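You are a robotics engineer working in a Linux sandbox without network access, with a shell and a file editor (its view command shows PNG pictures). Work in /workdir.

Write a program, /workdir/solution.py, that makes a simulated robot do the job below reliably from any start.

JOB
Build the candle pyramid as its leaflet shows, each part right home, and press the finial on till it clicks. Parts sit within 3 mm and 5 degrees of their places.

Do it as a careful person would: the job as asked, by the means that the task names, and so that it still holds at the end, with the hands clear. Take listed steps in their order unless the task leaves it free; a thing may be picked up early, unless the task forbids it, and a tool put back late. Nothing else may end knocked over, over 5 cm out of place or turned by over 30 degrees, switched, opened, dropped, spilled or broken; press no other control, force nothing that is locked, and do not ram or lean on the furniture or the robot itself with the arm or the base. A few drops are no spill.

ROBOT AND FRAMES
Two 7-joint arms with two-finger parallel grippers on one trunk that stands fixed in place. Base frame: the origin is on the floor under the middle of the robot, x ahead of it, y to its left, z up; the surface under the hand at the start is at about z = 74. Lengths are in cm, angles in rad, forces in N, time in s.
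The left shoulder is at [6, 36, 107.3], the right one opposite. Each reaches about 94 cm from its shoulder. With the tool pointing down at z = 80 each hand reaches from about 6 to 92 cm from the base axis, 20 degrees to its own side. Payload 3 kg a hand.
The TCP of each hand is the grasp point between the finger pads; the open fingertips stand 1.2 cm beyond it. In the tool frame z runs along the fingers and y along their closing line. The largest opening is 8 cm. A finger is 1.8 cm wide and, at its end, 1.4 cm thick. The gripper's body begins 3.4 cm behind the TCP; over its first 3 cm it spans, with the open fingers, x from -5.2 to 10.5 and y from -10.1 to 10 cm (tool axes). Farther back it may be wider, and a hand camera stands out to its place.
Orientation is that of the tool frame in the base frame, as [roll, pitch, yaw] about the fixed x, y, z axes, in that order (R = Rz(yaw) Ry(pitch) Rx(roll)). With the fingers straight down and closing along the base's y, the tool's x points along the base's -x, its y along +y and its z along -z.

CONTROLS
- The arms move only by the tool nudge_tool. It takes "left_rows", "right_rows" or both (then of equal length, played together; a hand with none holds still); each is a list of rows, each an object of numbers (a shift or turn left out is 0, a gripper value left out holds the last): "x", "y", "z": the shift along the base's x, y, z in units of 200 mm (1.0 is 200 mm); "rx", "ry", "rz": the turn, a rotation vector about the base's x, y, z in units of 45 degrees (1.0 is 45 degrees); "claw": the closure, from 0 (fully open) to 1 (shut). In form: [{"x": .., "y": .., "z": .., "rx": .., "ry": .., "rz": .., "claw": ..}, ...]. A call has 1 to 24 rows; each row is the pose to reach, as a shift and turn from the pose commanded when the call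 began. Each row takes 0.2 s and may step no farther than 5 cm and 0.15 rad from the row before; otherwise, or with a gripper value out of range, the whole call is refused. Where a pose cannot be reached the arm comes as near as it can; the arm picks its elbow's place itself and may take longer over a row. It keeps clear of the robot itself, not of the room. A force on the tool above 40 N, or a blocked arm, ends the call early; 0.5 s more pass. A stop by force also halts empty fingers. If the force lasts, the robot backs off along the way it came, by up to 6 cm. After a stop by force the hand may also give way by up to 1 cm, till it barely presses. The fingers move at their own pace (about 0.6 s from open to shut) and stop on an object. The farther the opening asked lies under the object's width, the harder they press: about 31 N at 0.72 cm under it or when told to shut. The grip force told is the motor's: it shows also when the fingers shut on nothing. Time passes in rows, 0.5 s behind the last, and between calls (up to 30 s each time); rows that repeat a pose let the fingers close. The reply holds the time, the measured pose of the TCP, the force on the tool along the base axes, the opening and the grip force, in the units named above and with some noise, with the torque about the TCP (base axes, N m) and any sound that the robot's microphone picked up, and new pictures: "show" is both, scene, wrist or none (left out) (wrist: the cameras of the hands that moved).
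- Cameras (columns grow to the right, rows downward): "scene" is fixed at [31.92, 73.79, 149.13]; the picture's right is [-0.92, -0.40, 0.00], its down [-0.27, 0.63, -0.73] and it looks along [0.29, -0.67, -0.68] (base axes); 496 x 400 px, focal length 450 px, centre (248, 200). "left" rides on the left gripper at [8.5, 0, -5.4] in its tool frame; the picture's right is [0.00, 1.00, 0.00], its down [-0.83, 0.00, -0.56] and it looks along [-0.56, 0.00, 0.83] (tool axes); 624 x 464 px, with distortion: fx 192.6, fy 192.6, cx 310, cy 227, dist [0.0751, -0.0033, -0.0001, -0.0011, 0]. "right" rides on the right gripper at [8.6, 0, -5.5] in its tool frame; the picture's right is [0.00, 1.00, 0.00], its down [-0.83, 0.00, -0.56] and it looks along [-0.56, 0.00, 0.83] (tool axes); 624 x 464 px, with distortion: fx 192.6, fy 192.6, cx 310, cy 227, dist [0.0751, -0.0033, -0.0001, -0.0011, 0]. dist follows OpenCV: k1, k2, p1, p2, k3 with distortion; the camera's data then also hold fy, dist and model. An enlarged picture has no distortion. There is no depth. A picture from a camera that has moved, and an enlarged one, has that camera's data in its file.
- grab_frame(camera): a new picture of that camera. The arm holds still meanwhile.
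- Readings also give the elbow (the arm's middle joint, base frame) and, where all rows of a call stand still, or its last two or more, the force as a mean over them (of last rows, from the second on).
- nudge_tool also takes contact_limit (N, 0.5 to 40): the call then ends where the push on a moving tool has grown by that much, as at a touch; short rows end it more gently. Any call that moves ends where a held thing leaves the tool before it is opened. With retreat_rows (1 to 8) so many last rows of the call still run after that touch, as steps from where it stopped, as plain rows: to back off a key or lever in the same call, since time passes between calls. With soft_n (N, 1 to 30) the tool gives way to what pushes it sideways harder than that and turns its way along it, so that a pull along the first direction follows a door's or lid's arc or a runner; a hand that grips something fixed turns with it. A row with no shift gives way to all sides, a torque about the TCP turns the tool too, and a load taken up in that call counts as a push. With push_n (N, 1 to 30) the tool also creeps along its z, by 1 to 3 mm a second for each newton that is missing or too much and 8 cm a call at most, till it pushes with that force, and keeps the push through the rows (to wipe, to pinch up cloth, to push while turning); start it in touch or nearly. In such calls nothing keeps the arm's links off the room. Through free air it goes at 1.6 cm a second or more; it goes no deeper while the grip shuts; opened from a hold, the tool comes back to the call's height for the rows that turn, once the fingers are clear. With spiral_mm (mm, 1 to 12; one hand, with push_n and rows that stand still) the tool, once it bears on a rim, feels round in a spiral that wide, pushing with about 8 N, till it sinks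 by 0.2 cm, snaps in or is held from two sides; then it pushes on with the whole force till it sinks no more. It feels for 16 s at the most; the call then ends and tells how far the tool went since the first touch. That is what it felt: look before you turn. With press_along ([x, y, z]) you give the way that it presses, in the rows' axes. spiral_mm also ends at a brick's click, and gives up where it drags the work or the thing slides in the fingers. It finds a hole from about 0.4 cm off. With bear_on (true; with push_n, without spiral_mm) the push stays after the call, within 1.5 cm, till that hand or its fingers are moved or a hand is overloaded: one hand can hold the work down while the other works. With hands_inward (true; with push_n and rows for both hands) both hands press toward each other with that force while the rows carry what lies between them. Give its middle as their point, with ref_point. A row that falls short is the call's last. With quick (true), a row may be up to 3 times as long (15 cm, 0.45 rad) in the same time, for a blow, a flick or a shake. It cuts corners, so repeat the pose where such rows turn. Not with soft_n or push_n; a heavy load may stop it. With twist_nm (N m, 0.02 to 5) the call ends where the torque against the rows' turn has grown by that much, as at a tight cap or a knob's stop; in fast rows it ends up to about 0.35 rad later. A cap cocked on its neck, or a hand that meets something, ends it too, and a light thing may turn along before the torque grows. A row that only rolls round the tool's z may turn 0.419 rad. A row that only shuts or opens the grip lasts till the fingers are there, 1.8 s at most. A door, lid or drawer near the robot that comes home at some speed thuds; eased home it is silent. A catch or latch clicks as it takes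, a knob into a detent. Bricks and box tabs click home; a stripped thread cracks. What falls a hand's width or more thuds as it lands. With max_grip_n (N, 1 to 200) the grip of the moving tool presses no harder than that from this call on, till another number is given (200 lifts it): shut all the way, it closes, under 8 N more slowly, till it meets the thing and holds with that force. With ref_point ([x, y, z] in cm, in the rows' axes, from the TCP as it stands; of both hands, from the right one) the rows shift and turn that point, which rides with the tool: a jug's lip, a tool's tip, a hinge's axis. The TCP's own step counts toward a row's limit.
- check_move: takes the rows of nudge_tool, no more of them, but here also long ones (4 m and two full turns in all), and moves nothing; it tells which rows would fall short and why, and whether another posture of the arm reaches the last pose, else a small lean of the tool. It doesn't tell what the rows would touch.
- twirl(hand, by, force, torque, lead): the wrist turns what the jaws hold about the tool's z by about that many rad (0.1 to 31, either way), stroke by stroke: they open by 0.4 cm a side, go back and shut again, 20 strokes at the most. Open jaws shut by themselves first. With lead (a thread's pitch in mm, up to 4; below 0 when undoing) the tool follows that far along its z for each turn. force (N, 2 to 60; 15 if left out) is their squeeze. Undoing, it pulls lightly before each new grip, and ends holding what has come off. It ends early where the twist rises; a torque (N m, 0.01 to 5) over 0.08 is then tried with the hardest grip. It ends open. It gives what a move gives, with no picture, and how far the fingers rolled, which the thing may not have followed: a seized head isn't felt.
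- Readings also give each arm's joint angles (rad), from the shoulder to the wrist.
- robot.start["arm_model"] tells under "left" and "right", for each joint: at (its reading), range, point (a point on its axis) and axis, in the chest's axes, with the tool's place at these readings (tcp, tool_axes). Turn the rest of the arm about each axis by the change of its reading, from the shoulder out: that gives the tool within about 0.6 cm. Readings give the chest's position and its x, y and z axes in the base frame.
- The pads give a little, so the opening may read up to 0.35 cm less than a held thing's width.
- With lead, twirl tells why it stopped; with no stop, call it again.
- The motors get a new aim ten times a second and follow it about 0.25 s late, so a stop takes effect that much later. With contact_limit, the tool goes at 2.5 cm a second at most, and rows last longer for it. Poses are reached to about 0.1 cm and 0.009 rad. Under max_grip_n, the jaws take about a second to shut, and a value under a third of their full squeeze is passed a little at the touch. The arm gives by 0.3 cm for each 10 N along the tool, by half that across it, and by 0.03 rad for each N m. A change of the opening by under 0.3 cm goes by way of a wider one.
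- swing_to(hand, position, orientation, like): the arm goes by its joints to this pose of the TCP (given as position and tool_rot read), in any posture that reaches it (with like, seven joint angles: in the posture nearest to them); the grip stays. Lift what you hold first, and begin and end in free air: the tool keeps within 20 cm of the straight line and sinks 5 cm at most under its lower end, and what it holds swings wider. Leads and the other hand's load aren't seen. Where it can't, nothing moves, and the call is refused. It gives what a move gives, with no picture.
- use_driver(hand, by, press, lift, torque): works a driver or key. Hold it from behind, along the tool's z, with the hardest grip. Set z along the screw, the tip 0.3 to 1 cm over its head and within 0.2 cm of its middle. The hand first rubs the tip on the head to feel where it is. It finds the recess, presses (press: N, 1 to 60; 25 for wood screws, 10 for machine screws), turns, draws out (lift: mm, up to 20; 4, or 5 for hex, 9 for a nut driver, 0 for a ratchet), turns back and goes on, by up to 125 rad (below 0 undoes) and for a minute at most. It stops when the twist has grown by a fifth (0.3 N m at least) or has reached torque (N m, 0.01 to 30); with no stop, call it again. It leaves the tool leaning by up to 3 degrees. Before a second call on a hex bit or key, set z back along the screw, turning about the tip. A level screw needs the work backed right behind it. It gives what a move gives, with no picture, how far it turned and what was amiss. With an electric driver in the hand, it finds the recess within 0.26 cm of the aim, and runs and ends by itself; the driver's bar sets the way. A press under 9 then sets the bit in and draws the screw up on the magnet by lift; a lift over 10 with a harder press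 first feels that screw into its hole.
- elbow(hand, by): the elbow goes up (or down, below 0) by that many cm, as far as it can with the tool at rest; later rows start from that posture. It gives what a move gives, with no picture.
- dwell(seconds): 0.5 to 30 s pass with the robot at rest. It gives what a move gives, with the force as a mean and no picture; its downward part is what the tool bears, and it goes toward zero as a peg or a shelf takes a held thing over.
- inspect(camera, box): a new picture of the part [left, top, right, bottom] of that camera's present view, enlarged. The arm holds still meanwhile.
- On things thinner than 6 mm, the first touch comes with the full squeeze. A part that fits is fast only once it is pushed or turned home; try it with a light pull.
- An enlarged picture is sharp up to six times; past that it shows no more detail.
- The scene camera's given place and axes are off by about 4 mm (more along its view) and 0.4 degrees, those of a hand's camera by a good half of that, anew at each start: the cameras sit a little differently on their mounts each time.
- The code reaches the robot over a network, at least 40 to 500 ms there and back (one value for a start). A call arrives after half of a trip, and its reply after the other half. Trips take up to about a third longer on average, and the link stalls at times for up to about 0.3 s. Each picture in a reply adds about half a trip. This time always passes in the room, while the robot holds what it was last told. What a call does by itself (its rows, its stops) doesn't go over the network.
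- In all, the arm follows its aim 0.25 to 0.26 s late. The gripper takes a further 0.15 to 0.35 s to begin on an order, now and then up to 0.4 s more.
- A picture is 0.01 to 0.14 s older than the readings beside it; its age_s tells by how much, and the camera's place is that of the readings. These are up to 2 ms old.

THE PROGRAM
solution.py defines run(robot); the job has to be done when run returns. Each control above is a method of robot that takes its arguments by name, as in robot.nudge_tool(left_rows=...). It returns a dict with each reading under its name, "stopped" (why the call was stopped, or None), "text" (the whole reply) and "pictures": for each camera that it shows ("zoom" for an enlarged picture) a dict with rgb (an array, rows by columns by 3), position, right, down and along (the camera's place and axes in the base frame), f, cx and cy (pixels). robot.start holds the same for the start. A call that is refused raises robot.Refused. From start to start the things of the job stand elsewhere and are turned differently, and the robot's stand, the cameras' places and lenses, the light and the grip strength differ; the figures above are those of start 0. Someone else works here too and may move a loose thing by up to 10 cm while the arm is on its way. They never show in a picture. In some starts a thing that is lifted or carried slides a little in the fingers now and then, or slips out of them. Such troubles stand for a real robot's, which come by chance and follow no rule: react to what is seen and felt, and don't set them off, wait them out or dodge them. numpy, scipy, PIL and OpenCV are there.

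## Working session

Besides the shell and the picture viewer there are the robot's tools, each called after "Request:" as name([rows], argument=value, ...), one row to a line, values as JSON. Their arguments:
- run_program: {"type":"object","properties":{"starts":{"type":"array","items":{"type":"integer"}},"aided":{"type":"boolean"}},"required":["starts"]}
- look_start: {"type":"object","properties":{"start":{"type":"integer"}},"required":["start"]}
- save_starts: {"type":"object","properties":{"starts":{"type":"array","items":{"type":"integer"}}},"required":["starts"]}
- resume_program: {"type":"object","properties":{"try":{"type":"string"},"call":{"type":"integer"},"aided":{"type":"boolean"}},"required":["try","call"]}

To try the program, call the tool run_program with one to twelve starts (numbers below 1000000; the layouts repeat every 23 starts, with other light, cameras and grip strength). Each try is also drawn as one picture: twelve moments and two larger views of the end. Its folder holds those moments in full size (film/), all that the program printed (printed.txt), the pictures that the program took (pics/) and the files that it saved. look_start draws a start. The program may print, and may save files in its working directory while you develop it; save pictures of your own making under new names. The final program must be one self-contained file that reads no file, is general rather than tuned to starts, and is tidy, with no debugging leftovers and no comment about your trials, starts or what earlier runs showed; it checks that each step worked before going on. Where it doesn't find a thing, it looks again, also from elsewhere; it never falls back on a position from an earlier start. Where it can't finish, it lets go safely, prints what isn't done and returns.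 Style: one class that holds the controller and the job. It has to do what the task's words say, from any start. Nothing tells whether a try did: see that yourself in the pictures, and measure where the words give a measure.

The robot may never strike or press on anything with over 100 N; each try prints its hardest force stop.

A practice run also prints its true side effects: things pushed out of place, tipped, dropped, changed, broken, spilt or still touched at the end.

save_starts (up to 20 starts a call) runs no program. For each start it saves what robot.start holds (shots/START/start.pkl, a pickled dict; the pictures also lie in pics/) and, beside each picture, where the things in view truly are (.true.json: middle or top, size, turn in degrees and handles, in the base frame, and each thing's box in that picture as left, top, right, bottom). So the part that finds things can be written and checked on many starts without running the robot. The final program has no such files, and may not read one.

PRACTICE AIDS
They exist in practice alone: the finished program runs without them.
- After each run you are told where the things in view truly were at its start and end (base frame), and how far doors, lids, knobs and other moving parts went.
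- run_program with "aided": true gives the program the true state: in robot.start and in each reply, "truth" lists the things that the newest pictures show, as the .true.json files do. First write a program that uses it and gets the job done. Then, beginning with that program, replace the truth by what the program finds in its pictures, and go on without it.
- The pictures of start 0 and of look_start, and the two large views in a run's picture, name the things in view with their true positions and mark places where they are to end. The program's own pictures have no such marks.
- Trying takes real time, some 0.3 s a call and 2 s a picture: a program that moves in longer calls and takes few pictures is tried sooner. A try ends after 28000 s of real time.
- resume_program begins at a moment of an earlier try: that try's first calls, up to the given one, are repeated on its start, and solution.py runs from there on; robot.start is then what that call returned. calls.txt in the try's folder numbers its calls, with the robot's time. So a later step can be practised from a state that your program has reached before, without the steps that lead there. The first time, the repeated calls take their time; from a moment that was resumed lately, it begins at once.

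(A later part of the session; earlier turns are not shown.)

```bash
cd /workdir; kill -- -$(cat /tmp/bash_jobs.1000/831a2f5c68c1/pid); cat src/00_head.py src/10_geometry.py src/20_parts.py
```

```text
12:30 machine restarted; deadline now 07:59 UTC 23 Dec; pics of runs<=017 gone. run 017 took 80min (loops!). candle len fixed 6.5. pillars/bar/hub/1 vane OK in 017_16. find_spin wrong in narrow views
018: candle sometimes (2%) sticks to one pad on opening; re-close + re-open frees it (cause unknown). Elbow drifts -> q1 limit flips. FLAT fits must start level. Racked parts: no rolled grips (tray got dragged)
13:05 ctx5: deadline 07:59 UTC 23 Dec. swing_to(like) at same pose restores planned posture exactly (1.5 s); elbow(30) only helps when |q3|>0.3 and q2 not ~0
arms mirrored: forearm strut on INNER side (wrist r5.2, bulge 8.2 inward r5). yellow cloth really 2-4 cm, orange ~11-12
"""Builds the candle pyramid in the order of its leaflet."""
import itertools
from types import SimpleNamespace as Record

import cv2
import numpy as np
from scipy.spatial import ConvexHull
from scipy.spatial.transform import Rotation, Slerp

# ---------------------------------------------------------------- poses and solids (cm, rad)
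UP = np.array([0.0, 0.0, 1.0])


def pose(position=(0, 0, 0), turn=(0, 0, 0)):
    """4x4 pose from a position and a rotation vector."""
    result = np.eye(4)
    result[:3, :3] = cv2.Rodrigues(np.array(turn, float))[0]
    result[:3, 3] = position
    return result


def spin(angle):
    return pose(turn=(0, 0, angle))


def inverse(place):
    result = np.eye(4)
    result[:3, :3] = place[:3, :3].T
    result[:3, 3] = -place[:3, 3] @ place[:3, :3]
    return result


def moved(place, points):
    return points @ place[:3, :3].T + place[:3, 3]


def turn_of(place):
    return Rotation.from_matrix(place[..., :3, :3]).as_rotvec()


def shifted(place, shift=(0, 0, 0), turn=(0, 0, 0)):
    """The pose shifted, and turned about its own origin, along the outer axes."""
    result = pose(turn=turn) @ place
    result[:3, 3] = place[:3, 3] + shift
    return result


def raised(place, height):
    return shifted(place, height * UP)


def length(vectors):
    return np.sqrt(np.square(vectors).sum(-1))


def unit(vectors):
    vectors = np.asarray(vectors, float)
    return vectors / np.maximum(length(vectors), 1e-9)[..., None]


def angle_between(a, b):
    return np.arccos(np.clip((unit(a) * unit(b)).sum(-1), -1, 1))


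def turn_between(a, b):
    """The angles by which two poses, or two stacks of poses, are turned against each other."""
    return np.arccos(np.clip(((a[..., :3, :3] * b[..., :3, :3]).sum((-2, -1)) - 1) / 2, -1, 1))


def wrapped(angle, period=2 * np.pi):
    return (angle + period / 2) % period - period / 2


def heading(place):
    return np.arctan2(place[1, 0], place[0, 0])


def levelled(place, direction=UP):
    """The pose turned by the least amount that lays its z axis along the direction."""
    axis = place[:3, 2]
    return shifted(place, turn=unit(np.cross(axis, direction)) * angle_between(axis, direction))


def polar(radius, angles, height=0.0):
    return np.stack(np.broadcast_arrays(radius * np.cos(angles), radius * np.sin(angles), height), -1)


def circle(radius, corners=24):
    return polar(radius, np.arange(corners) * 2 * np.pi / corners)[:, :2]


def rectangle(x0, x1, y0, y1):
    return [(x0, y0), (x1, y0), (x1, y1), (x0, y1)]


def fractions(span, step):
    count = max(1, int(span / step + 0.537))
    return (np.arange(count) + 0.5) / count


def distance_table(outline):
    """Signed distance to a polygon on a grid, as (table, origin, cell)."""
    cell = max(0.04, np.ptp(outline, axis=0).max() / 160)
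    origin = outline.min(0) - 1.5
    shape = ((outline.max(0) + 1.5 - origin) / cell).astype(int) + 1
    grid = origin + cell * np.moveaxis(np.indices(shape), 0, -1)
    nearest, inside = np.full(shape, np.inf), np.zeros(shape, bool)
    for a, b in zip(outline, np.roll(outline, -1, 0)):
        side, offset = b - a, grid - a
        along = np.clip(offset @ side / max(side @ side, 1e-12), 0, 1)
        nearest = np.minimum(nearest, length(offset - along[..., None] * side))
        left = side[0] * offset[..., 1] - side[1] * offset[..., 0] > 0
        inside ^= ((a[1] <= grid[..., 1]) != (b[1] <= grid[..., 1])) & (left == (side[1] > 0))
    return np.where(inside, -nearest, nearest).astype(np.float32), origin, cell


def make_solid(edges, faces, outline, low, high, lathed, material, place, hollow):
    """edges: rows of point, tangent, two face normals and crease (1 convex, -1 concave, 0 smooth)."""
    def stacked(groups):
        return np.concatenate([np.stack(np.broadcast_arrays(*group), -2).reshape(-1, len(group), 3)
                               for group in groups]) @ place[:3, :3].T

    crease = np.concatenate([np.full(np.prod(np.broadcast(*e[:4]).shape) // 3, e[4]) for e in edges])
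    edges, faces = stacked([e[:4] for e in edges]), stacked(faces)
    edges[:, 0] += place[:3, 3]
    faces[:, 0] += place[:3, 3]
    return Record(edges=edges, crease=crease, faces=faces, outline=outline, table=None, low=np.array(low),
                  high=np.array(high), lathed=lathed, material=material, local=inverse(place), hollow=hollow,
                  corners=edges[ConvexHull(edges[:, 0]).vertices, 0])


def crease_of(side, following):
    if angle_between(side, following) < 0.45:
        return 0
    return 1 if side[0] * following[1] - side[1] * following[0] > 0 else -1


def lathe(material, profile, place=np.eye(4), step=0.2):
    """Solid of revolution about z; the profile runs in (radius, height) from the underside to the top."""
    profile = np.array(profile, float)
    sides = unit(np.diff(profile, axis=0))
    edges, faces = [], []
    for i, (a, b) in enumerate(zip(profile, profile[1:])):
        out, rise = sides[i][1], -sides[i][0]
        if i > 0 and a[0] > 0.05:
            ring = 2 * np.pi * fractions(max(6.3 * a[0], 20 * step), step)
            edges.append((polar(a[0], ring, a[1]), polar(1, ring + np.pi / 2), polar(out, ring, rise),
                          polar(sides[i - 1][1], ring, -sides[i - 1][0]), crease_of(sides[i - 1], sides[i])))
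        if abs(out) > 0.1:
            ring, half = 2 * np.pi * fractions(48, 1), np.pi / 48
            line = a + fractions(length(b - a), step)[:, None] * (b - a)
            edges.append((polar(line[:, :1], ring, line[:, 1:]), polar(sides[i][0], ring, sides[i][1]),
                          polar(out, ring - half, rise), polar(out, ring + half, rise), 0))
        for radius, height in a + fractions(length(b - a), 1.6 * step)[:, None] * (b - a):
            ring = 2 * np.pi * fractions(6.3 * radius, 1.6 * step)
            faces.append((polar(radius, ring, height), polar(out, ring, rise)))
    radius, heights = profile[:, 0].max(), profile[:, 1]
    outline = np.vstack([profile, profile[::-1] * [-1, 1]])
    return make_solid(edges, faces, outline, (-radius, -radius, heights.min()), (radius, radius, heights.max()),
                      True, material, place, False)


def prism(material, outline, bottom, top, place=np.eye(4), step=0.2, hollow=False):
    """A counter-clockwise outline drawn out along z; a hollow one only adds the rims of a hole."""
    outline = np.array(outline, float)
    corners = np.c_[outline, np.zeros(len(outline))]
    sides = np.roll(corners, -1, 0) - corners
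    normals = np.cross(unit(sides), UP) * (-1 if hollow else 1)
    heights = (bottom + fractions(top - bottom, step) * (top - bottom))[:, None] * UP
    edges, faces = [], []
    for i, (corner, side, normal) in enumerate(zip(corners, sides, normals)):
        line = corner + fractions(length(side), step)[:, None] * side
        edges += [(line + top * UP, unit(side), normal, UP, 1), (line + bottom * UP, unit(side), normal, -UP, 1)]
        if not hollow:
            edges.append((corner + heights, UP, normal, normals[i - 1], crease_of(sides[i - 1], side)))
            faces.append((line[::2, None] + heights[::2], normal))
    low, high = outline.min(0), outline.max(0)
    grid = np.array(list(itertools.product(*(a + fractions(b - a, 1.6 * step) * (b - a) for a, b in zip(low, high)))))
    grid = grid[[cv2.pointPolygonTest(outline.astype(np.float32), tuple(p), False) > 0 for p in grid]]
    faces += [(np.c_[grid, np.full(len(grid), z)], way * UP) for z, way in ((top, 1), (bottom, -1))]
    return make_solid(edges, faces, outline, (*low, bottom), (*high, top), False, material, place, hollow)


def block(material, x, y, z, place=np.eye(4), step=0.2):
    return prism(material, rectangle(*x, *y), *z, place, step)


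def solid_distance(solid, points):
    """Signed distance of points, given in the solid's own axes."""
    if solid.table is None:
        solid.table = distance_table(solid.outline)
    table, origin, cell = solid.table
    x, y, z = points[..., 0], points[..., 1], points[..., 2]
    u, v = (np.hypot(x, y), z) if solid.lathed else (x, y)
    u, v = (u - origin[0]) / cell + 0.5, (v - origin[1]) / cell + 0.5
    i, j = np.clip(u, 0, table.shape[0] - 1), np.clip(v, 0, table.shape[1] - 1)
    flat = table[i.astype(int), j.astype(int)] + cell * np.maximum(np.abs(u - i), np.abs(v - j))
    if solid.lathed:
        return flat
    axial = np.maximum(solid.low[2] - z, z - solid.high[2])
    return np.where((flat > 0) & (axial > 0), np.hypot(flat, axial), np.maximum(flat, axial))


def shape_distance(shape, points):
    return np.min([solid_distance(s, moved(s.local, points)) for s in shape.solids], 0)


def make_shape(*solids):
    """Unites solids, leaving out the edges and faces that lie within another of them."""
    shape = Record(solids=[s for s in solids if not s.hollow])
    holes = [s for s in solids if s.hollow]

    def outside(others, points):
        return np.all([np.ones(len(points), bool)] + [solid_distance(o, moved(o.local, points)) > 0 for o in others], 0)

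    def rest(solid):
        return [] if solid.hollow else [o for o in shape.solids if o is not solid]

    kept = np.concatenate([outside(rest(s), s.edges[:, 0] - 0.06 * unit(s.edges[:, 2] + s.edges[:, 3])) for s in solids])
    shape.edges = np.concatenate([s.edges for s in solids])[kept]
    shape.crease = np.concatenate([s.crease for s in solids])[kept]
    kept = np.concatenate([outside(rest(s), s.faces[:, 0] + 0.05 * s.faces[:, 1])
                           & outside(holes, s.faces[:, 0] - 0.05 * s.faces[:, 1]) for s in shape.solids])
    shape.faces = np.concatenate([s.faces for s in shape.solids])[kept]
    shape.materials = np.concatenate([np.full(len(s.faces), s.material) for s in shape.solids])[kept]
    points = shape.edges[:, 0]
    shape.hull = points[ConvexHull(points).vertices]
    shape.middle = (points.min(0) + points.max(0)) / 2
    shape.radius = length(points - shape.middle).max()
    return shape


def hidden(points, eye, bodies):
    """Which points one of the bodies, each a (shape, pose), hides from the eye."""
    result = np.zeros(len(points), bool)
    rays = eye - points
    reach = length(rays)
    rays = rays / reach[:, None]
    for shape, place in bodies:
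        offset = moved(place, shape.middle) - points
        along = np.clip((offset * rays).sum(1), 0, reach)
        passing = np.flatnonzero((length(offset - along[:, None] * rays) < shape.radius) & ~result)
        for solid in shape.solids if len(passing) else ():
            local = solid.local @ inverse(place)
            start, way = moved(local, points[passing]), rays[passing] @ local[:3, :3].T + 1e-9
            ends = np.stack([(solid.low - start) / way, (solid.high - start) / way])
            enter, leave = np.maximum(ends.min(0).max(1), 0.05), np.minimum(ends.max(0).min(1), reach[passing] - 2.5)
            hit = np.flatnonzero(enter < leave)
            if len(hit):
                steps = enter[hit, None] + (leave - enter)[hit, None] * fractions(14, 1)
                depth = solid_distance(solid, start[hit, None] + steps[..., None] * way[hit, None]).min(1)
                result[passing[hit[depth < -0.035]]] = True
    return result


def outline_points(shape, place, eye, others=(), most=500):
    """Indices of the edge samples that show as lines from the eye."""
    sight = moved(inverse(place), eye) - shape.edges[:, 0]
    a, b = ((sight * shape.edges[:, k]).sum(1) > 0 for k in (2, 3))
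    index = np.flatnonzero(np.where(a & b, shape.crease != 0, (a ^ b) & (shape.crease >= 0)))
    if len(index) > most:
        index = index[np.linspace(0, len(index) - 1, most).astype(int)]
    return index[~hidden(moved(place, shape.edges[index, 0]), eye, [(shape, place), *others])]


# ---------------------------------------------------------------- the things of the job
PALE, OAK, WALNUT, CHERRY, RED, FIR, BRASS, WHITE, FELT, TABLE, PAPER, STEEL = range(12)
ACROSS_X = pose(turn=np.full(3, 2 * np.pi / 3 / np.sqrt(3)))    # draws a (y, z) outline out along x
ACROSS_Y = pose(turn=(np.pi / 2, 0, 0))                         # draws an (x, z) outline out along y
BASE_TOP, DISC_TOP, SHAFT_TOP, HUB_TOP, TRAY_TOP = 2.19, 0.77, 14.08, 1.8, 0.9
CUPS = [(x, y, BASE_TOP) for x in (-5.53, 5.53) for y in (-6.59, 6.59)]
PEGS = [spin(k * 2 * np.pi / 3) @ pose((4, 0, DISC_TOP)) for k in range(3)]
SOCKETS = [spin(k * np.pi / 3) @ pose((2, 0, HUB_TOP)) for k in range(6)]
SQUARE = np.array(rectangle(-0.36, 0.36, -0.36, 0.36))


def turned(material, *profile, place=np.eye(4), step=0.2):
    """A lathed solid with flat ends, from its profile as radius, height, radius, height, ..."""
    corners = np.reshape(profile, (-1, 2))
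    return lathe(material, np.vstack([corners[0] * (0, 1), corners, corners[-1] * (0, 1)]), place, step)


def bore(radius, bottom, top, x=0.0):
    return prism(WALNUT, circle(radius, 12), bottom, top, pose((x, 0, 0)), hollow=True)


def base_shape():
    angles = np.arange(96) * np.pi / 48
    rim = polar(10.3 + 0.55 * np.abs(np.cos(8 * angles)), angles)[:, :2]
    cups = [turned(BRASS, 1.48, 0, 1.48, .17, .93, .17, .93, 1.45, .98, 1.45, .98, 1.6, .725, 1.6, .725, .2,
                   place=pose(cup)) for cup in CUPS]
    return make_shape(prism(WALNUT, rim, 0, .72, step=.35), turned(WALNUT, 10.3, .7, 10.3, BASE_TOP, step=.35), *cups,
                      turned(BRASS, 1.2, 0, 1.2, .19, .39, .19, .39, 2.88, .29, 2.98, place=pose((0, 0, BASE_TOP))),
                      bore(.52, .8, BASE_TOP, -7.8), bore(.52, .8, BASE_TOP, 7.8))


def turntable_shape():
    return make_shape(turned(PALE, 5.79, 0, 5.79, DISC_TOP, step=.25),
                      turned(PALE, 1.29, DISC_TOP, 1.1, 1.12, 1.1, 3.39, .6, 4, .6, SHAFT_TOP),
                      turned(BRASS, .328, SHAFT_TOP, .328, 16.89, .25, 16.97), bore(.43, 0, 3),
                      *[turned(PALE, .3, 0, .3, 1.04, .22, 1.12, place=peg) for peg in PEGS])


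def pillar_shape():
    half = np.reshape([.38, 0, .484, .12, .484, 1.34, .885, 1.34, .885, 2.15, .57, 2.43, .85, 2.79, .6, 3.25, .85, 5,
                       .896, 6.845], (-1, 2))
    return make_shape(turned(CHERRY, *half, *(half[-2::-1] * (1, -1) + (0, 13.69))))


def bar_shape():
    end, middle = polar(1.6, np.linspace(-2.29, 2.29, 17)) + (7.81, 0, 0), polar(1.8, np.linspace(.73, 2.41, 8))
    half = np.vstack([end, middle])[:, :2]
    return make_shape(prism(WALNUT, np.vstack([half, -half]), 0, 1.38),
                      bore(.553, 0, 1.38, -7.81), bore(.7, 0, 1.38), bore(.553, 0, 1.38, 7.81))


def vane_shape():
    half = np.reshape([3.2, .55, 7.37, 2, 8.4, 2.18, 9.05, 2.01, 9.66, 1.69, 10.24, .98], (-1, 2))
    blade = np.vstack([half * (1, -1), (10.47, 0), half[::-1]])
    return make_shape(block(PALE, (-.54, 3.27), (-.58, .58), (0, 1.15), step=.15),
                      block(PALE, (-.33, .33), (-.33, .33), (-1.29, .05), step=.12),
                      prism(PALE, blade, -.115, .115, pose((0, 0, .57), (np.pi / 6, 0, 0))))


def tray_shape(*racks):
    return make_shape(block(FELT, (-16, 16), (-12.5, 12.5), (0, TRAY_TOP), step=.45),
                      *[block(OAK, x, y, (TRAY_TOP - .05, top), step=.3) for x, y, top in racks])


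def make_kind(name, shape, period, mark, material, rests=(), count=1):
    """period: the turn about z after which it looks the same (0 if round); mark: a point within its main
    material; rests: the (roll, pitch) in degrees in which it can lie, apart from upright."""
    rests = [pose(turn=Rotation.from_euler('xy', rest, degrees=True).as_rotvec()) for rest in [(0, 0), *rests]]
    return Record(name=name, shape=shape, period=period, mark=np.array(mark, float), material=material, rests=rests,
                  count=count, key=None, tray=None, slots=[], carrier=None)


def detail(shape, inside):
    """The part of a shape whose points pass a test."""
    edges, faces = inside(shape.edges[:, 0]), inside(shape.faces[:, 0])
    return Record(edges=shape.edges[edges], crease=shape.crease[edges], faces=shape.faces[faces],
                  materials=shape.materials[faces], middle=shape.middle, radius=shape.radius)


BASE = make_kind('base', base_shape(), np.pi, (0, 8, BASE_TOP), WALNUT)
TURNTABLE = make_kind('turntable', turntable_shape(), 2 * np.pi / 3, (-3, 0, DISC_TOP), PALE, [(0, 108)])
TREE = make_kind('fir tree', make_shape(
    turned(PALE, 1.1, 0, 1.1, 1.58), bore(.35, 0, 1),
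    turned(FIR, 1.49, 1.58, .7, 2.88, 1.195, 2.88, .5, 4.18, .84, 4.18, .04, 5.99)), 0, (0, 0, 2.6), FIR,
    [(0, 103)])
TOADSTOOL = make_kind('toadstool', make_shape(
    turned(WHITE, 1.1, 0, 1.1, 1.42, .95, 1.45, .72, 3.08), bore(.35, 0, 1),
    turned(RED, 1.445, 3.08, 1.39, 3.56, 1.14, 4.05, .85, 4.3, .45, 4.5)), 0, (0, 0, 3.6), RED, [(0, 84)])
ACORN = make_kind('acorn', make_shape(
    turned(WALNUT, 1.1, 0, 1.1, 1.38, .72, 1.4, 1.38, 2.16, 1.37, 2.82), bore(.35, 0, 1),
    turned(CHERRY, 1.22, 2.82, 1.23, 3.89, .785, 4.56, .1, 5.25)), 0, (0, 0, 3.7), CHERRY, [(0, 91)])
CANDLE = make_kind('candle', make_shape(turned(RED, .6, 0, .694, .09, .694, 5.75, .15, 6.5)), 0, (0, 0, 3), RED,
                   [(0, 90)], 4)
PILLAR = make_kind('pillar', pillar_shape(), 0, (0, 0, 6.85), CHERRY, [(0, 90)], 2)
BAR = make_kind('bridge bar', bar_shape(), np.pi, (3.5, 0, .7), WALNUT, [(90, 0)])
HUB = make_kind('hub', make_shape(
    turned(CHERRY, 2.895, 0, 2.895, HUB_TOP), bore(.374, 0, HUB_TOP),
    *[prism(CHERRY, SQUARE, -1.4, 0, socket, .12, hollow=True) for socket in SOCKETS]), np.pi / 3, (0, 0, .9), CHERRY,
    [(0, 90)])
VANE = make_kind('vane', vane_shape(), 2 * np.pi, (7.6, 0, .57), PALE, [(-37, 8), (-80, -6), (155, 4), (102, -6)], 6)
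FINIAL = make_kind('finial', make_shape(
    turned(WALNUT, 1.1, 0, 1.09, .43, .8, .7, 1.11, 1.5, 1.08, 2.41, .68, 2.88, .18, 3.41), bore(.39, 0, 1)), 0,
    (0, 0, 1.7), WALNUT, [(0, 90)])
CANDLE_TRAY = make_kind('candle tray', tray_shape(((10.5, 13.5), (-11, 11), 2.4), ((-3, 7.5), (-9.5, -6.5), 2.4)),
                        2 * np.pi, (0, 0, TRAY_TOP), FELT)
VANE_TRAY = make_kind('vane tray', tray_shape(((-15, 15), (8.8, 11.2), 2.72)), 2 * np.pi, (0, 0, TRAY_TOP), FELT)
LEAFLET = make_kind('leaflet', make_shape(
    prism(PAPER, [(0, 0), (19.8, 0), (12.5, 27.3), (-.2, .5)], -21, 21, ACROSS_Y, .6)), 2 * np.pi, (1, 0, 4), PAPER)

# What tells how a thing is turned, and where the racks hold parts.
TURNTABLE.key = detail(TURNTABLE.shape, lambda p: (np.abs(length(p[:, :2]) - 4) < .4) & (p[:, 2] > DISC_TOP / 2))
HUB.key = detail(HUB.shape, lambda p: (np.abs(length(p[:, :2]) - 2) < .6) & (p[:, 2] > HUB_TOP / 2))
for tray in CANDLE_TRAY, VANE_TRAY:
    tray.key = detail(tray.shape, lambda p: p[:, 2] > TRAY_TOP + .3)
CANDLE.tray, CANDLE.slots = CANDLE_TRAY, [pose((12, 5.5 * k - 8.25, TRAY_TOP)) for k in range(4)]
PILLAR.tray, PILLAR.slots = CANDLE_TRAY, [pose((x, -8, 1.05)) for x in (-.45, 5.55)]
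VANE.tray = VANE_TRAY
VANE.slots = [pose((5.2 * k - 13, 10, 2.74), (0, 0, -np.pi / 2)) @ pose(turn=(0, .05, 0)) for k in range(6)]
```

```bash
cd /workdir; cat src/25_maps.py src/50_arms.py src/60_plans.py
```

```text
# ---------------------------------------------------------------- height maps of the table
TABLE_HEIGHT = 74.0
MAP_ORIGIN, MAP_CELL, MAP_SHAPE = np.array([20.0, -75.0]), 0.25, (400, 640)
MAP_SPOTS = (MAP_ORIGIN + MAP_CELL * np.moveaxis(np.indices(MAP_SHAPE), 0, -1)).astype(np.float32)


def cells_of(points):
    return tuple(np.clip((points[..., k] - MAP_ORIGIN[k]) / MAP_CELL + 0.5, 0, MAP_SHAPE[k] - 1).astype(np.int32)
                 for k in (0, 1))


def height_at(heights, points):
    return heights[cells_of(points)]


def disc(radius):
    span = np.arange(-int(radius / MAP_CELL + 0.5), int(radius / MAP_CELL + 0.5) + 1) * MAP_CELL
    return np.uint8(np.hypot(span, span[:, None]) <= radius + MAP_CELL / 2)


def height_map(bodies, ground, ceiling=np.inf):
    """The top of the bodies over each cell, leaving out the solids that reach above the ceiling."""
    heights = np.full(MAP_SHAPE, -np.inf, np.float32)
    for shape, place in bodies:
        for solid in shape.solids:
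            points = moved(place, np.vstack([solid.faces[:, 0], solid.edges[:, 0]]))
            if points[:, 2].max() < ceiling:
                np.maximum.at(heights, cells_of(points), points[:, 2])
    return np.maximum(cv2.morphologyEx(np.maximum(heights, 0), cv2.MORPH_CLOSE, np.ones((5, 5))), ground)


# ---------------------------------------------------------------- the hands and the arms
FINGER = make_shape(prism(STEEL, [(0, 1.2), (0, -.5), (.9, -2.2), (.9, -3.4), (2.5, -3.4), (2.5, -2.2), (1.5, -.5),
                                  (1.5, 1.2)], -.9, .9, ACROSS_X, .33))
PALM = make_shape(
    prism(STEEL, [(-1.8, -3.4), (-2.3, -10.5), (2.3, -10.5), (1.8, -3.4)], -10.3, 10.3, ACROSS_Y, .6),
    prism(STEEL, [(-1.8, -3.5), (-3.2, -9), (-3.2, -11.3), (3.2, -11.3), (3.2, -9), (1.8, -3.5)], -6, 6, ACROSS_Y, .6))
FITTINGS = make_shape(
    block(STEEL, (-5.2, -2), (-1.7, 1.7), (-8.2, -4.4), step=.6),
    prism(STEEL, [(2.5, -9), (2.5, -10.5), (8, -9.2), (11.1, -6.9), (9.2, -4.8), (7.3, -6.1)], -1.3, 1.3, ACROSS_Y, .6),
    prism(STEEL, circle(4.6, 16), -16, -11.2, step=.8), prism(STEEL, circle(5.5, 16), -26, -16, step=1.5),
    block(STEEL, (-2.5, 2.5), (-9.5, 9.5), (-15.5, -11), step=1))
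HAND_BALLS = np.array([(0, 0, -2), (0, -5, -7), (0, 5, -7), (6, 0, -7), (0, 0, -15), (0, 0, -23)], float)
FOREARM_BALLS = np.array([(-.5, 0), (4, 0), (8, 0), (8, 7), (6, 14), (2, 20), (0, 27), (0, 35)])    # inward, back
BALL, LINK = 7.0, 6.2   # the radius of these balls against the other arm, and against things
FULL_OPENING, WRIST = 8.0, 20.7    # the widest opening, and how far the wrist lies behind the TCP
CAMERA, CAMERA_PITCH = np.array([8.5, 0, -5.4]), 0.98    # its place on the hand, and its dip with the fingers down


def skin(shape, spacing):
    """Points about that far apart on a shape's surface, those on its creases first."""
    points = np.vstack([shape.edges[shape.crease > 0, 0], shape.faces[:, 0]])
    return points[np.unique(np.floor(points / spacing), axis=0, return_index=True)[1]].astype(np.float32)


FINGER_SKIN = np.vstack([FINGER.hull, skin(FINGER, 0.6)])
BODY_SKIN = np.vstack([PALM.hull, FITTINGS.hull, skin(PALM, 1.2), skin(FITTINGS, 1.2)])


def finger_places(opening):
    return [spin(angle) @ pose((0, opening / 2, 0)) for angle in (0, np.pi)]


def finger_skin(opening):
    return np.vstack([moved(place, FINGER_SKIN) for place in finger_places(opening)])


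def hand_bodies(tool, opening):
    return [(FINGER, tool @ place) for place in finger_places(opening - 0.1)] + [(PALM, tool), (FITTINGS, tool)]


def pointing(position, yaw=0.0, tilt=0.0):
    """A tool pose with the fingers down, tilted ahead (camera low) and then turned about the vertical."""
    return pose(position, (0, 0, yaw)) @ pose(turn=(0, np.pi - tilt, 0))


def frame(position, axes):
    place = pose(position)
    place[:3, :3] = Rotation.from_matrix(np.transpose(axes)).as_matrix()
    return place


def tool_pose(name, reply):
    return pose(reply[f'{name}_position'], Rotation.from_euler('xyz', reply[f'{name}_tool_rot']).as_rotvec())


def camera_pose(picture):
    return frame(picture['position'], [picture[axis] for axis in ('right', 'down', 'along')])


def make_arm(name, start):
    """An arm's kinematic model in the base frame and its camera, yet to be calibrated."""
    model, chest = start['arm_model'][name], frame(start['chest position'], start['chest axes'])
    axes, (low, high) = unit(model['axis']) @ chest[:3, :3].T, np.transpose(model['range'])
    picture = start['pictures'][name]
    lens = Record(f=picture['f'], centre=np.array([picture['cx'], picture['cy']]), dist=picture['dist'],
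                  size=np.array(np.shape(picture['rgb'])[1::-1]),
                  mount=inverse(tool_pose(name, start)) @ camera_pose(picture))
    return Record(name=name, side=1 if name == 'left' else -1, at=np.array(model['at']), axes=axes,
                  points=moved(chest, np.array(model['point'])), crosses=np.cross(np.eye(3), axes[:, None]),
                  home=chest @ frame(model['tcp'], model['tool_axes']),
                  low=np.maximum(low + 0.08, [-9, -9, -9, 0.62, -2.3, 0.2, -9]),
                  high=np.minimum(high - 0.08, [9, 9, 9, 9, 2.3, 9, 9]),
                  lens=lens, correction=np.eye(4), shift=np.zeros(3), bias=np.zeros(3), tone=None,
                  play=np.zeros(3), load=None, grip=None, failures=[])


def arm_chain(arm, joints):
    """The tool's poses, and each joint's points and axes, for rows of joint angles."""
    turn, shift = np.tile(np.eye(3), (len(joints), 1, 1)), 0
    points, axes = np.empty((2, len(joints), 7, 3))
    for k, angle in enumerate((joints - arm.at).T[..., None, None]):
        points[:, k], axes[:, k] = turn @ arm.points[k] + shift, turn @ arm.axes[k]
        cross = arm.crosses[k]
        turn = turn @ (np.eye(3) + np.sin(angle) * cross + (1 - np.cos(angle)) * (cross @ cross))
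        shift = points[:, k] - turn @ arm.points[k]
    tools = np.tile(np.eye(4), (len(joints), 1, 1))
    tools[:, :3, :3], tools[:, :3, 3] = turn, shift
    return tools @ arm.home, points, axes


def arm_balls(arm, joints):
    """Centres of the balls that cover the forearm and the wrist."""
    _, points, axes = arm_chain(arm, joints)
    wrist, inward, along = points[:, 5], -arm.side * axes[:, 5], axes[:, 4]
    back = along * np.sign(((points[:, 3] - wrist) * along).sum(1, keepdims=True))
    return wrist[:, None] + FOREARM_BALLS @ np.stack([inward, back], 1)


def spread_over(tools, points):
    """Points given in the tool frame, for each of the tool poses."""
    return points @ tools[:, :3, :3].transpose(0, 2, 1) + tools[:, None, :3, 3]


def solve_arm(arm, targets):
    """Joint angles with the elbow up for each tool pose, and their strain (infinite where out of reach)."""
    joints = np.tile(arm.at * [1, 1, 0, 1, 0, 1, 1], (len(targets), 1))
    middle, ease = (arm.low + arm.high) / 2, np.array([1, 1, .6, 1, 1, 1, 3])
    for attempt in range(16):
        tools, points, axes = arm_chain(arm, joints)
        twist = np.cross(tools[:, :3, :3], targets[:, :3, :3], axis=1).sum(2)
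        error = np.c_[(targets[:, :3, 3] - tools[:, :3, 3]) / 40, twist / 2]
        if attempt == 0:
            match = (tools[:, :3, :2] * targets[:, :3, :2]).sum((1, 2))
            joints[:, 6] += np.arctan2((twist * axes[:, 6]).sum(1), match)
            continue
        rates = np.concatenate([np.cross(axes, tools[:, None, :3, 3] - points) / 40, axes], 2)
        pull = -joints * [0, 0, .15, 0, .1, 0, 0] * (attempt < 12)
        eased = rates * ease[:, None]
        wanted = error - np.einsum('njk,nj->nk', rates, pull)
        step = pull + (eased @ np.linalg.solve(rates.transpose(0, 2, 1) @ eased + 0.004 * np.eye(6),
                                               wanted[..., None]))[..., 0]
        joints += step / np.maximum(1, np.abs(step).max(1, keepdims=True) / 0.5)
        joints[:, :6] = np.clip(joints[:, :6], arm.low[:6], arm.high[:6])
    joints[:, 6] = middle[6] + wrapped(joints[:, 6] - middle[6])
    margin = np.minimum(joints - arm.low, arm.high - joints)
    crossed = np.maximum(0, -arm.side * points[:, 5, 1] - 8)
    strain = np.square(np.maximum(0, 1 - margin / 0.4)).sum(1) + 0.2 * joints[:, 4] ** 2 + (crossed / 14) ** 2
    return joints, np.where((length(error) < 0.004) & (margin.min(1) >= 0) & (crossed < 28), strain, np.inf)


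def within_reach(arm, tools):
    """The tool poses, with those that are too far away drawn in towards the shoulder."""
    tools, far = tools.copy(), np.arange(len(tools))
    for _ in range(10):
        joints, strain = solve_arm(arm, tools[far])
        far = far[np.isinf(strain) & (joints[:, 3] < arm.low[3] + 0.15)]
        if not len(far):
            break
        tools[far, :2, 3] -= 1.5 * unit(tools[far, :2, 3] - arm.points[1, :2])
    return tools


# ---------------------------------------------------------------- the leaflet's steps, grips and routes
LEANS = np.radians([0, *np.outer([6, 12, 18, 24, 30, 38, 46, 55, 65, 77, 90], [1, -1]).flat])
PAD_SPOTS = [((0, 0, .35), 0), ((0, 0, .75), .4), ((.4, 0, .8), 3), ((-.4, 0, .8), 3)]    # with the cost of each
ROUND = [(spin(k * np.pi / 12), 0) for k in range(24)]
ENDS = [(np.eye(4), 0), (spin(np.pi), 0)]
FLIPPED = [(pose((0, 0, 13.69), (0, np.pi, 0)) @ turn, .01) for turn, _ in ROUND]
# The jaws roll a vane's square stem flat if it is off by little; beyond that they wedge it and must take it anew.
ROLLED = [(pose((0, 0, .575), (angle, 0, 0)) @ pose((0, 0, -.575)), 12 * angle ** 2 if abs(angle) < .4 else 7)
          for angle in np.radians([0, *np.outer([4, 9, 15, 21, 30, 40], [1, -1]).flat])]
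ALIKE, DRAWN = 0.1, 0.35        # the highest cost of an aspect for a part in a rack, and if the rack is drawn in
SKEWS = (.45, -.45, .85, -.85)  # by how much (rad) the closing jaws may swing a lying vane round


def make_step(kind, number, carrier, seats, depth, holds, opening, aspects=ROUND, lean=0.0, rolls=(0,)):
    """Adds to a kind of part: its step's number in the leaflet; its seats on its carrier and how deep it sinks in
    there; its holds as (x, z, width), the best first; the jaws' opening for it; the motions that leave it alike
    to the jaws, each with a cost; the best lean of the tool, and its rolls about the part's x axis."""
    vars(kind).update(number=number, carrier=carrier, seats=seats, depth=depth, holds=holds, opening=opening, lean=lean,
                      rolls=rolls, grips=None, aspects=np.array([aspect for aspect, _ in aspects]),
                      aspect_costs=np.array([cost for _, cost in aspects]))
    return kind


STEPS = [
    make_step(TURNTABLE, 2, BASE, [pose((0, 0, BASE_TOP + .19))], 2.8, [(0, 13.55, 1.2), (0, 11, 1.2), (0, 8, 1.2)], 3.2),
    make_step(TREE, 3, TURNTABLE, PEGS[:1], 1.12, [(0, 1.58, 2.98)], 4.2, lean=.52),
    make_step(TOADSTOOL, 3, TURNTABLE, PEGS[1:2], 1.12, [(0, 3.25, 2.89), (0, 1.1, 2.2)], 4.2, lean=.52),
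    make_step(ACORN, 3, TURNTABLE, PEGS[2:], 1.12, [(0, 2.45, 2.76)], 4.1, lean=.52),
    make_step(CANDLE, 4, BASE, [pose(cup) @ pose((0, 0, .2)) for cup in CUPS], 1.4,
              [(0, 4.4, 1.39), (0, 5.2, 1.39), (0, 3.6, 1.39)], 3),
    make_step(PILLAR, 5, BASE, [pose((x, 0, BASE_TOP - 1.34)) for x in (-7.8, 7.8)], 1.34,
              [(0, 11.5, 1.77), (0, 7.5, 1.79)], 3.4, ROUND + FLIPPED),
    make_step(BAR, 6, BASE, [pose((0, 0, BASE_TOP + 11.01))], 3.3, [(4, .69, 2.4), (5, .69, 2.4), (4, 1.38, 2.4)], 3.8,
              ENDS),
    make_step(HUB, 7, TURNTABLE, [pose((0, 0, SHAFT_TOP))], 2.9, [(0, .9, 5.79)], 7.4),
    make_step(VANE, 8, HUB, SOCKETS, 1.29, [(2.1, .575, 1.16)], 2.3, ROLLED, rolls=(0, np.pi / 2, -np.pi / 2)),
    make_step(FINIAL, 9, HUB, [pose((0, 0, HUB_TOP))], 1.1, [(0, 2.1, 2.2), (0, 1.7, 2.2)], 3.5)]


def is_round(kind):
    """Whether the part may sit on its seat turned any way about its axis."""
    return len(kind.aspects) >= len(ROUND)


def grips_of(kind):
    """The tool's poses in the part's frame at which only the pads touch it, the best first."""
    if kind.grips is None:
        points, kind.grips = skin(kind.shape, 0.3), []
        for (rank, (x, z, width)), roll, yaw, lean, (spot, cost) in itertools.product(
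                enumerate(kind.holds), kind.rolls, (0,) if is_round(kind) else (0, np.pi), LEANS, PAD_SPOTS):
            tool = pose((x, 0, z), (roll, 0, 0)) @ pointing((0, 0, 0), yaw, lean) @ inverse(pose(spot))
            local = moved(inverse(tool), points)
            if (all(shape_distance(FINGER, moved(inverse(p), local)).min() > -0.1 for p in finger_places(width))
                    and all(shape_distance(shape, local).min() > 0.25 for shape in (PALM, FITTINGS))):
                cost += 0.8 * rank + 1.5 * abs(lean - kind.lean) + abs(roll)
                kind.grips.append(Record(tool=tool, width=width, cost=cost))
        kind.grips.sort(key=lambda grip: grip.cost)
    return kind.grips


def make_room(heights):
    """The heights that fingers and palm keep above at three grades of ease, and those for travel and the arm."""
    def widened(radius, margin):
        return cv2.dilate(heights, disc(radius)) + margin

    wide = arm = heights
    for inner in np.arange(0, LINK, 0.5):
        wide = cv2.dilate(wide, disc(0.5))
        arm = np.maximum(arm, wide + np.float32(np.sqrt(LINK ** 2 - inner ** 2)))
    return Record(fingers=[widened(.25, -.25), widened(.5, -.05), widened(1, .15)], travel=widened(3, 2.5),
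                  body=[widened(.75, .3), widened(1.25, .6), widened(2.25, 1)], arm=[arm, cv2.dilate(arm, disc(2)) + 1])


def headroom(heights, points):
    return (points[..., 2] - height_at(heights, points)).min(-1)


def ease_of(maps, tools, points):
    """How many of the maps the points keep above, for each tool pose."""
    grades = np.zeros(len(tools), int)
    for first in range(0, len(tools), 200):
        spread = spread_over(tools[first:first + 200].astype(np.float32), points)
        cells = cells_of(spread)
        grades[first:first + 200] = sum((spread[..., 2] > heights[cells]).all(1) for heights in maps)
    return grades


def reach_costs(arms, room, tools, opening):
    """For each arm, the cost of coming down on each of the tool poses from above."""
    shape, tools = tools.shape[:-2], tools.reshape(-1, 4, 4)
    costs = np.full((len(arms), len(tools)), np.inf)
    index = np.flatnonzero((tools[:, 2, 2] < 0.1) & (np.abs(tools[:, 2, 1]) < 0.55))
    ease = ease_of(room.fingers, tools[index], np.float32(finger_skin(opening)))
    index, ease = index[ease > 0], ease[ease > 0]
    ease = np.minimum(ease, ease_of(room.body, tools[index], BODY_SKIN))
    index, ease = index[ease > 0], ease[ease > 0]
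    for k, arm in enumerate(arms if len(index) else ()):
        joints, strain = solve_arm(arm, tools[index])
        high = np.isfinite(strain) & (joints[:, 3] < 1.2)
        strain[high] = np.maximum(strain[high], solve_arm(arm, pose(7 * UP) @ tools[index[high]])[1])
        balls = arm_balls(arm, joints)
        free = sum(headroom(heights, balls) > 0 for heights in room.arm)
        costs[k, index] = strain + np.array([0, 4, 1.2, 0])[ease] + np.array([np.inf, 3, 0])[free]
        for failed in arm.failures:
            costs[k] += 3 * np.exp(-length(tools[:, :3, 3] - failed[:3, 3]) / 3 - turn_between(tools, failed) / 0.6)
    return costs.reshape(len(arms), *shape)


def opening_for(kind, skew):
    return kind.opening + 3 * abs(skew)


def handling(arms, room, kind, places, grips, most=np.inf, skew=0.0):
    """By arm, pose of the part and grip: the least cost of having the hand there, turned by the skew about the
    vertical, and the aspect that gives it, out of those that cost the most or less."""
    index = np.flatnonzero(kind.aspect_costs <= most)
    tools = np.array(places)[:, None, None] @ kind.aspects[index, None] @ np.array([grip.tool for grip in grips])
    tools[..., :3, :3] = spin(skew)[:3, :3] @ tools[..., :3, :3]
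    costs = reach_costs(arms, room, tools, opening_for(kind, skew)) + kind.aspect_costs[index, None]
    return costs.min(2), index[costs.argmin(2)]


def free_skews(kind, place, heights):
    """The skews through which a lying part can swing about its hold without meeting anything."""
    pivot, points = moved(place, np.array([kind.holds[0][0], 0, kind.holds[0][1]])), moved(place, skin(kind.shape, 0.5))
    return [skew for skew in SKEWS
            if all(headroom(heights, pivot + moved(spin(share * skew), points - pivot)) > -0.4 for share in (0.5, 1))]


def resting_places(kind, heights, table, centre):
    """Poses in which the part can be laid down on open spots away from the centre."""
    level = cv2.morphologyEx(heights, cv2.MORPH_GRADIENT, np.ones((3, 3))) < 0.1
    level &= table & (heights < heights.min() + TRAY_TOP + 0.3)
    space = MAP_CELL * cv2.distanceTransform(np.uint8(level), cv2.DIST_L2, 5) - kind.shape.radius
    space[(space < 0.5) | (length(MAP_SPOTS - centre[:2]) < 18 + kind.shape.radius)] = -np.inf
    cells = {np.argmax(np.minimum(space, 5) - 0.12 * length(MAP_SPOTS - (60, y))) for y in (30, 0, -30)}
    places = []
    for cell, rest in itertools.product([c for c in cells if space.flat[c] > 0], kind.rests[bool(kind.slots):]):
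        for k in range(1 if is_round(kind) and abs(rest[2, 2]) > 0.99 else 8):
            attitude = spin(k * np.pi / 4) @ rest @ pose(-kind.shape.middle)
            height = heights.flat[cell] - moved(attitude, kind.shape.hull)[:, 2].min()
            places.append(shifted(attitude, (*MAP_SPOTS.reshape(-1, 2)[cell], height)))
    return places


def all_balls(arm, tools, joints):
    """Centres of the balls that cover the hand and the arm, for each tool pose."""
    return np.concatenate([spread_over(tools, HAND_BALLS), arm_balls(arm, joints)], 1)


def ball_gaps(balls, others):
    """For each set of balls, its gap to the other balls."""
    return length(balls[:, :, None] - others.reshape(-1, 3)).min((1, 2)) - 2 * BALL


def routes(arm, target, points, room, low):
    """Ways from the tool's pose to above the target, straight and bowed, that keep its points over the things."""
    start, share = arm.tool, np.linspace(0, 1, 30)
    ends = solve_arm(arm, np.array([start, target]))[0]
    ends[0, 6] = arm.joints[6] + wrapped(ends[0, 6] - arm.joints[6])
    tools = arm_chain(arm, ends[0] + share[:, None] * (ends[1] - ends[0]))[0]
    errors = turn_of(np.array([start @ inverse(tools[0]), target @ inverse(tools[-1])]))
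    tools[:, :3, :3] = Rotation.from_rotvec(np.c_[1 - share, share] @ errors).as_matrix() @ tools[:, :3, :3]
    way = target[:3, 3] - start[:3, 3]
    for bow in (0, .2, -.2, .4, -.4, .6, -.6):
        path = tools.copy()
        path[:, :3, 3] = start[:3, 3] + np.outer(share, way) + np.outer(np.sin(np.pi * share), bow * np.cross(UP, way))
        if low:
            path[:-1, 2, 3] = min(start[2, 3], target[2, 3])
        needed = path[:, 2, 3] - np.minimum(headroom(room.travel, spread_over(path, points)) - 2 * (not low), 0)
        needed[1:-1] = np.max([needed[:-2], needed[1:-1], needed[2:]], 0)
        path[:, 2, 3] = np.minimum(np.maximum.accumulate(needed), np.maximum.accumulate(needed[::-1])[::-1])
        yield within_reach(arm, path)


def paced(path, pace):
    """Poses along a path, each at most the pace (cm) and an eighth of a radian from the one before."""
    spans = np.maximum(length(np.diff(path[:, :3, 3], axis=0)) / pace, turn_between(path[1:], path[:-1]) / 0.125)
    times = np.r_[0, np.cumsum(spans + 1e-6)]
    steps = np.linspace(0, times[-1], int(times[-1]) + 2)[1:]
    poses = np.tile(np.eye(4), (len(steps), 1, 1))
    poses[:, :3, :3] = Slerp(times, Rotation.from_matrix(path[:, :3, :3]))(steps).as_matrix()
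    poses[:, :3, 3] = np.transpose([np.interp(steps, times, path[:, k, 3]) for k in range(3)])
    return poses


def viewpoints(point, distances, elevations):
    """Tool poses from which the hand's camera sees the point clear of the fingers."""
    tools = []
    for distance, elevation, azimuth, (dip, swerve) in itertools.product(
            distances, np.radians(elevations), np.arange(16) * np.pi / 8, [(.2, 0), (.5, 0), (.25, .5), (.25, -.5)]):
        tool = pointing(point + distance * polar(np.cos(elevation), azimuth, np.sin(elevation)),
                        azimuth + np.pi + swerve, CAMERA_PITCH + dip - elevation)
        tools.append(tool @ pose(-CAMERA))
    return np.array(tools)


def seated_pose(kind, seat, place):
    """The pose on the seat for a part that is now at the place; a round one keeps its spin."""
    if not is_round(kind):
        return seat
    return shifted(levelled(place, seat[:3, 2]), seat[:3, 3] - place[:3, 3])
```

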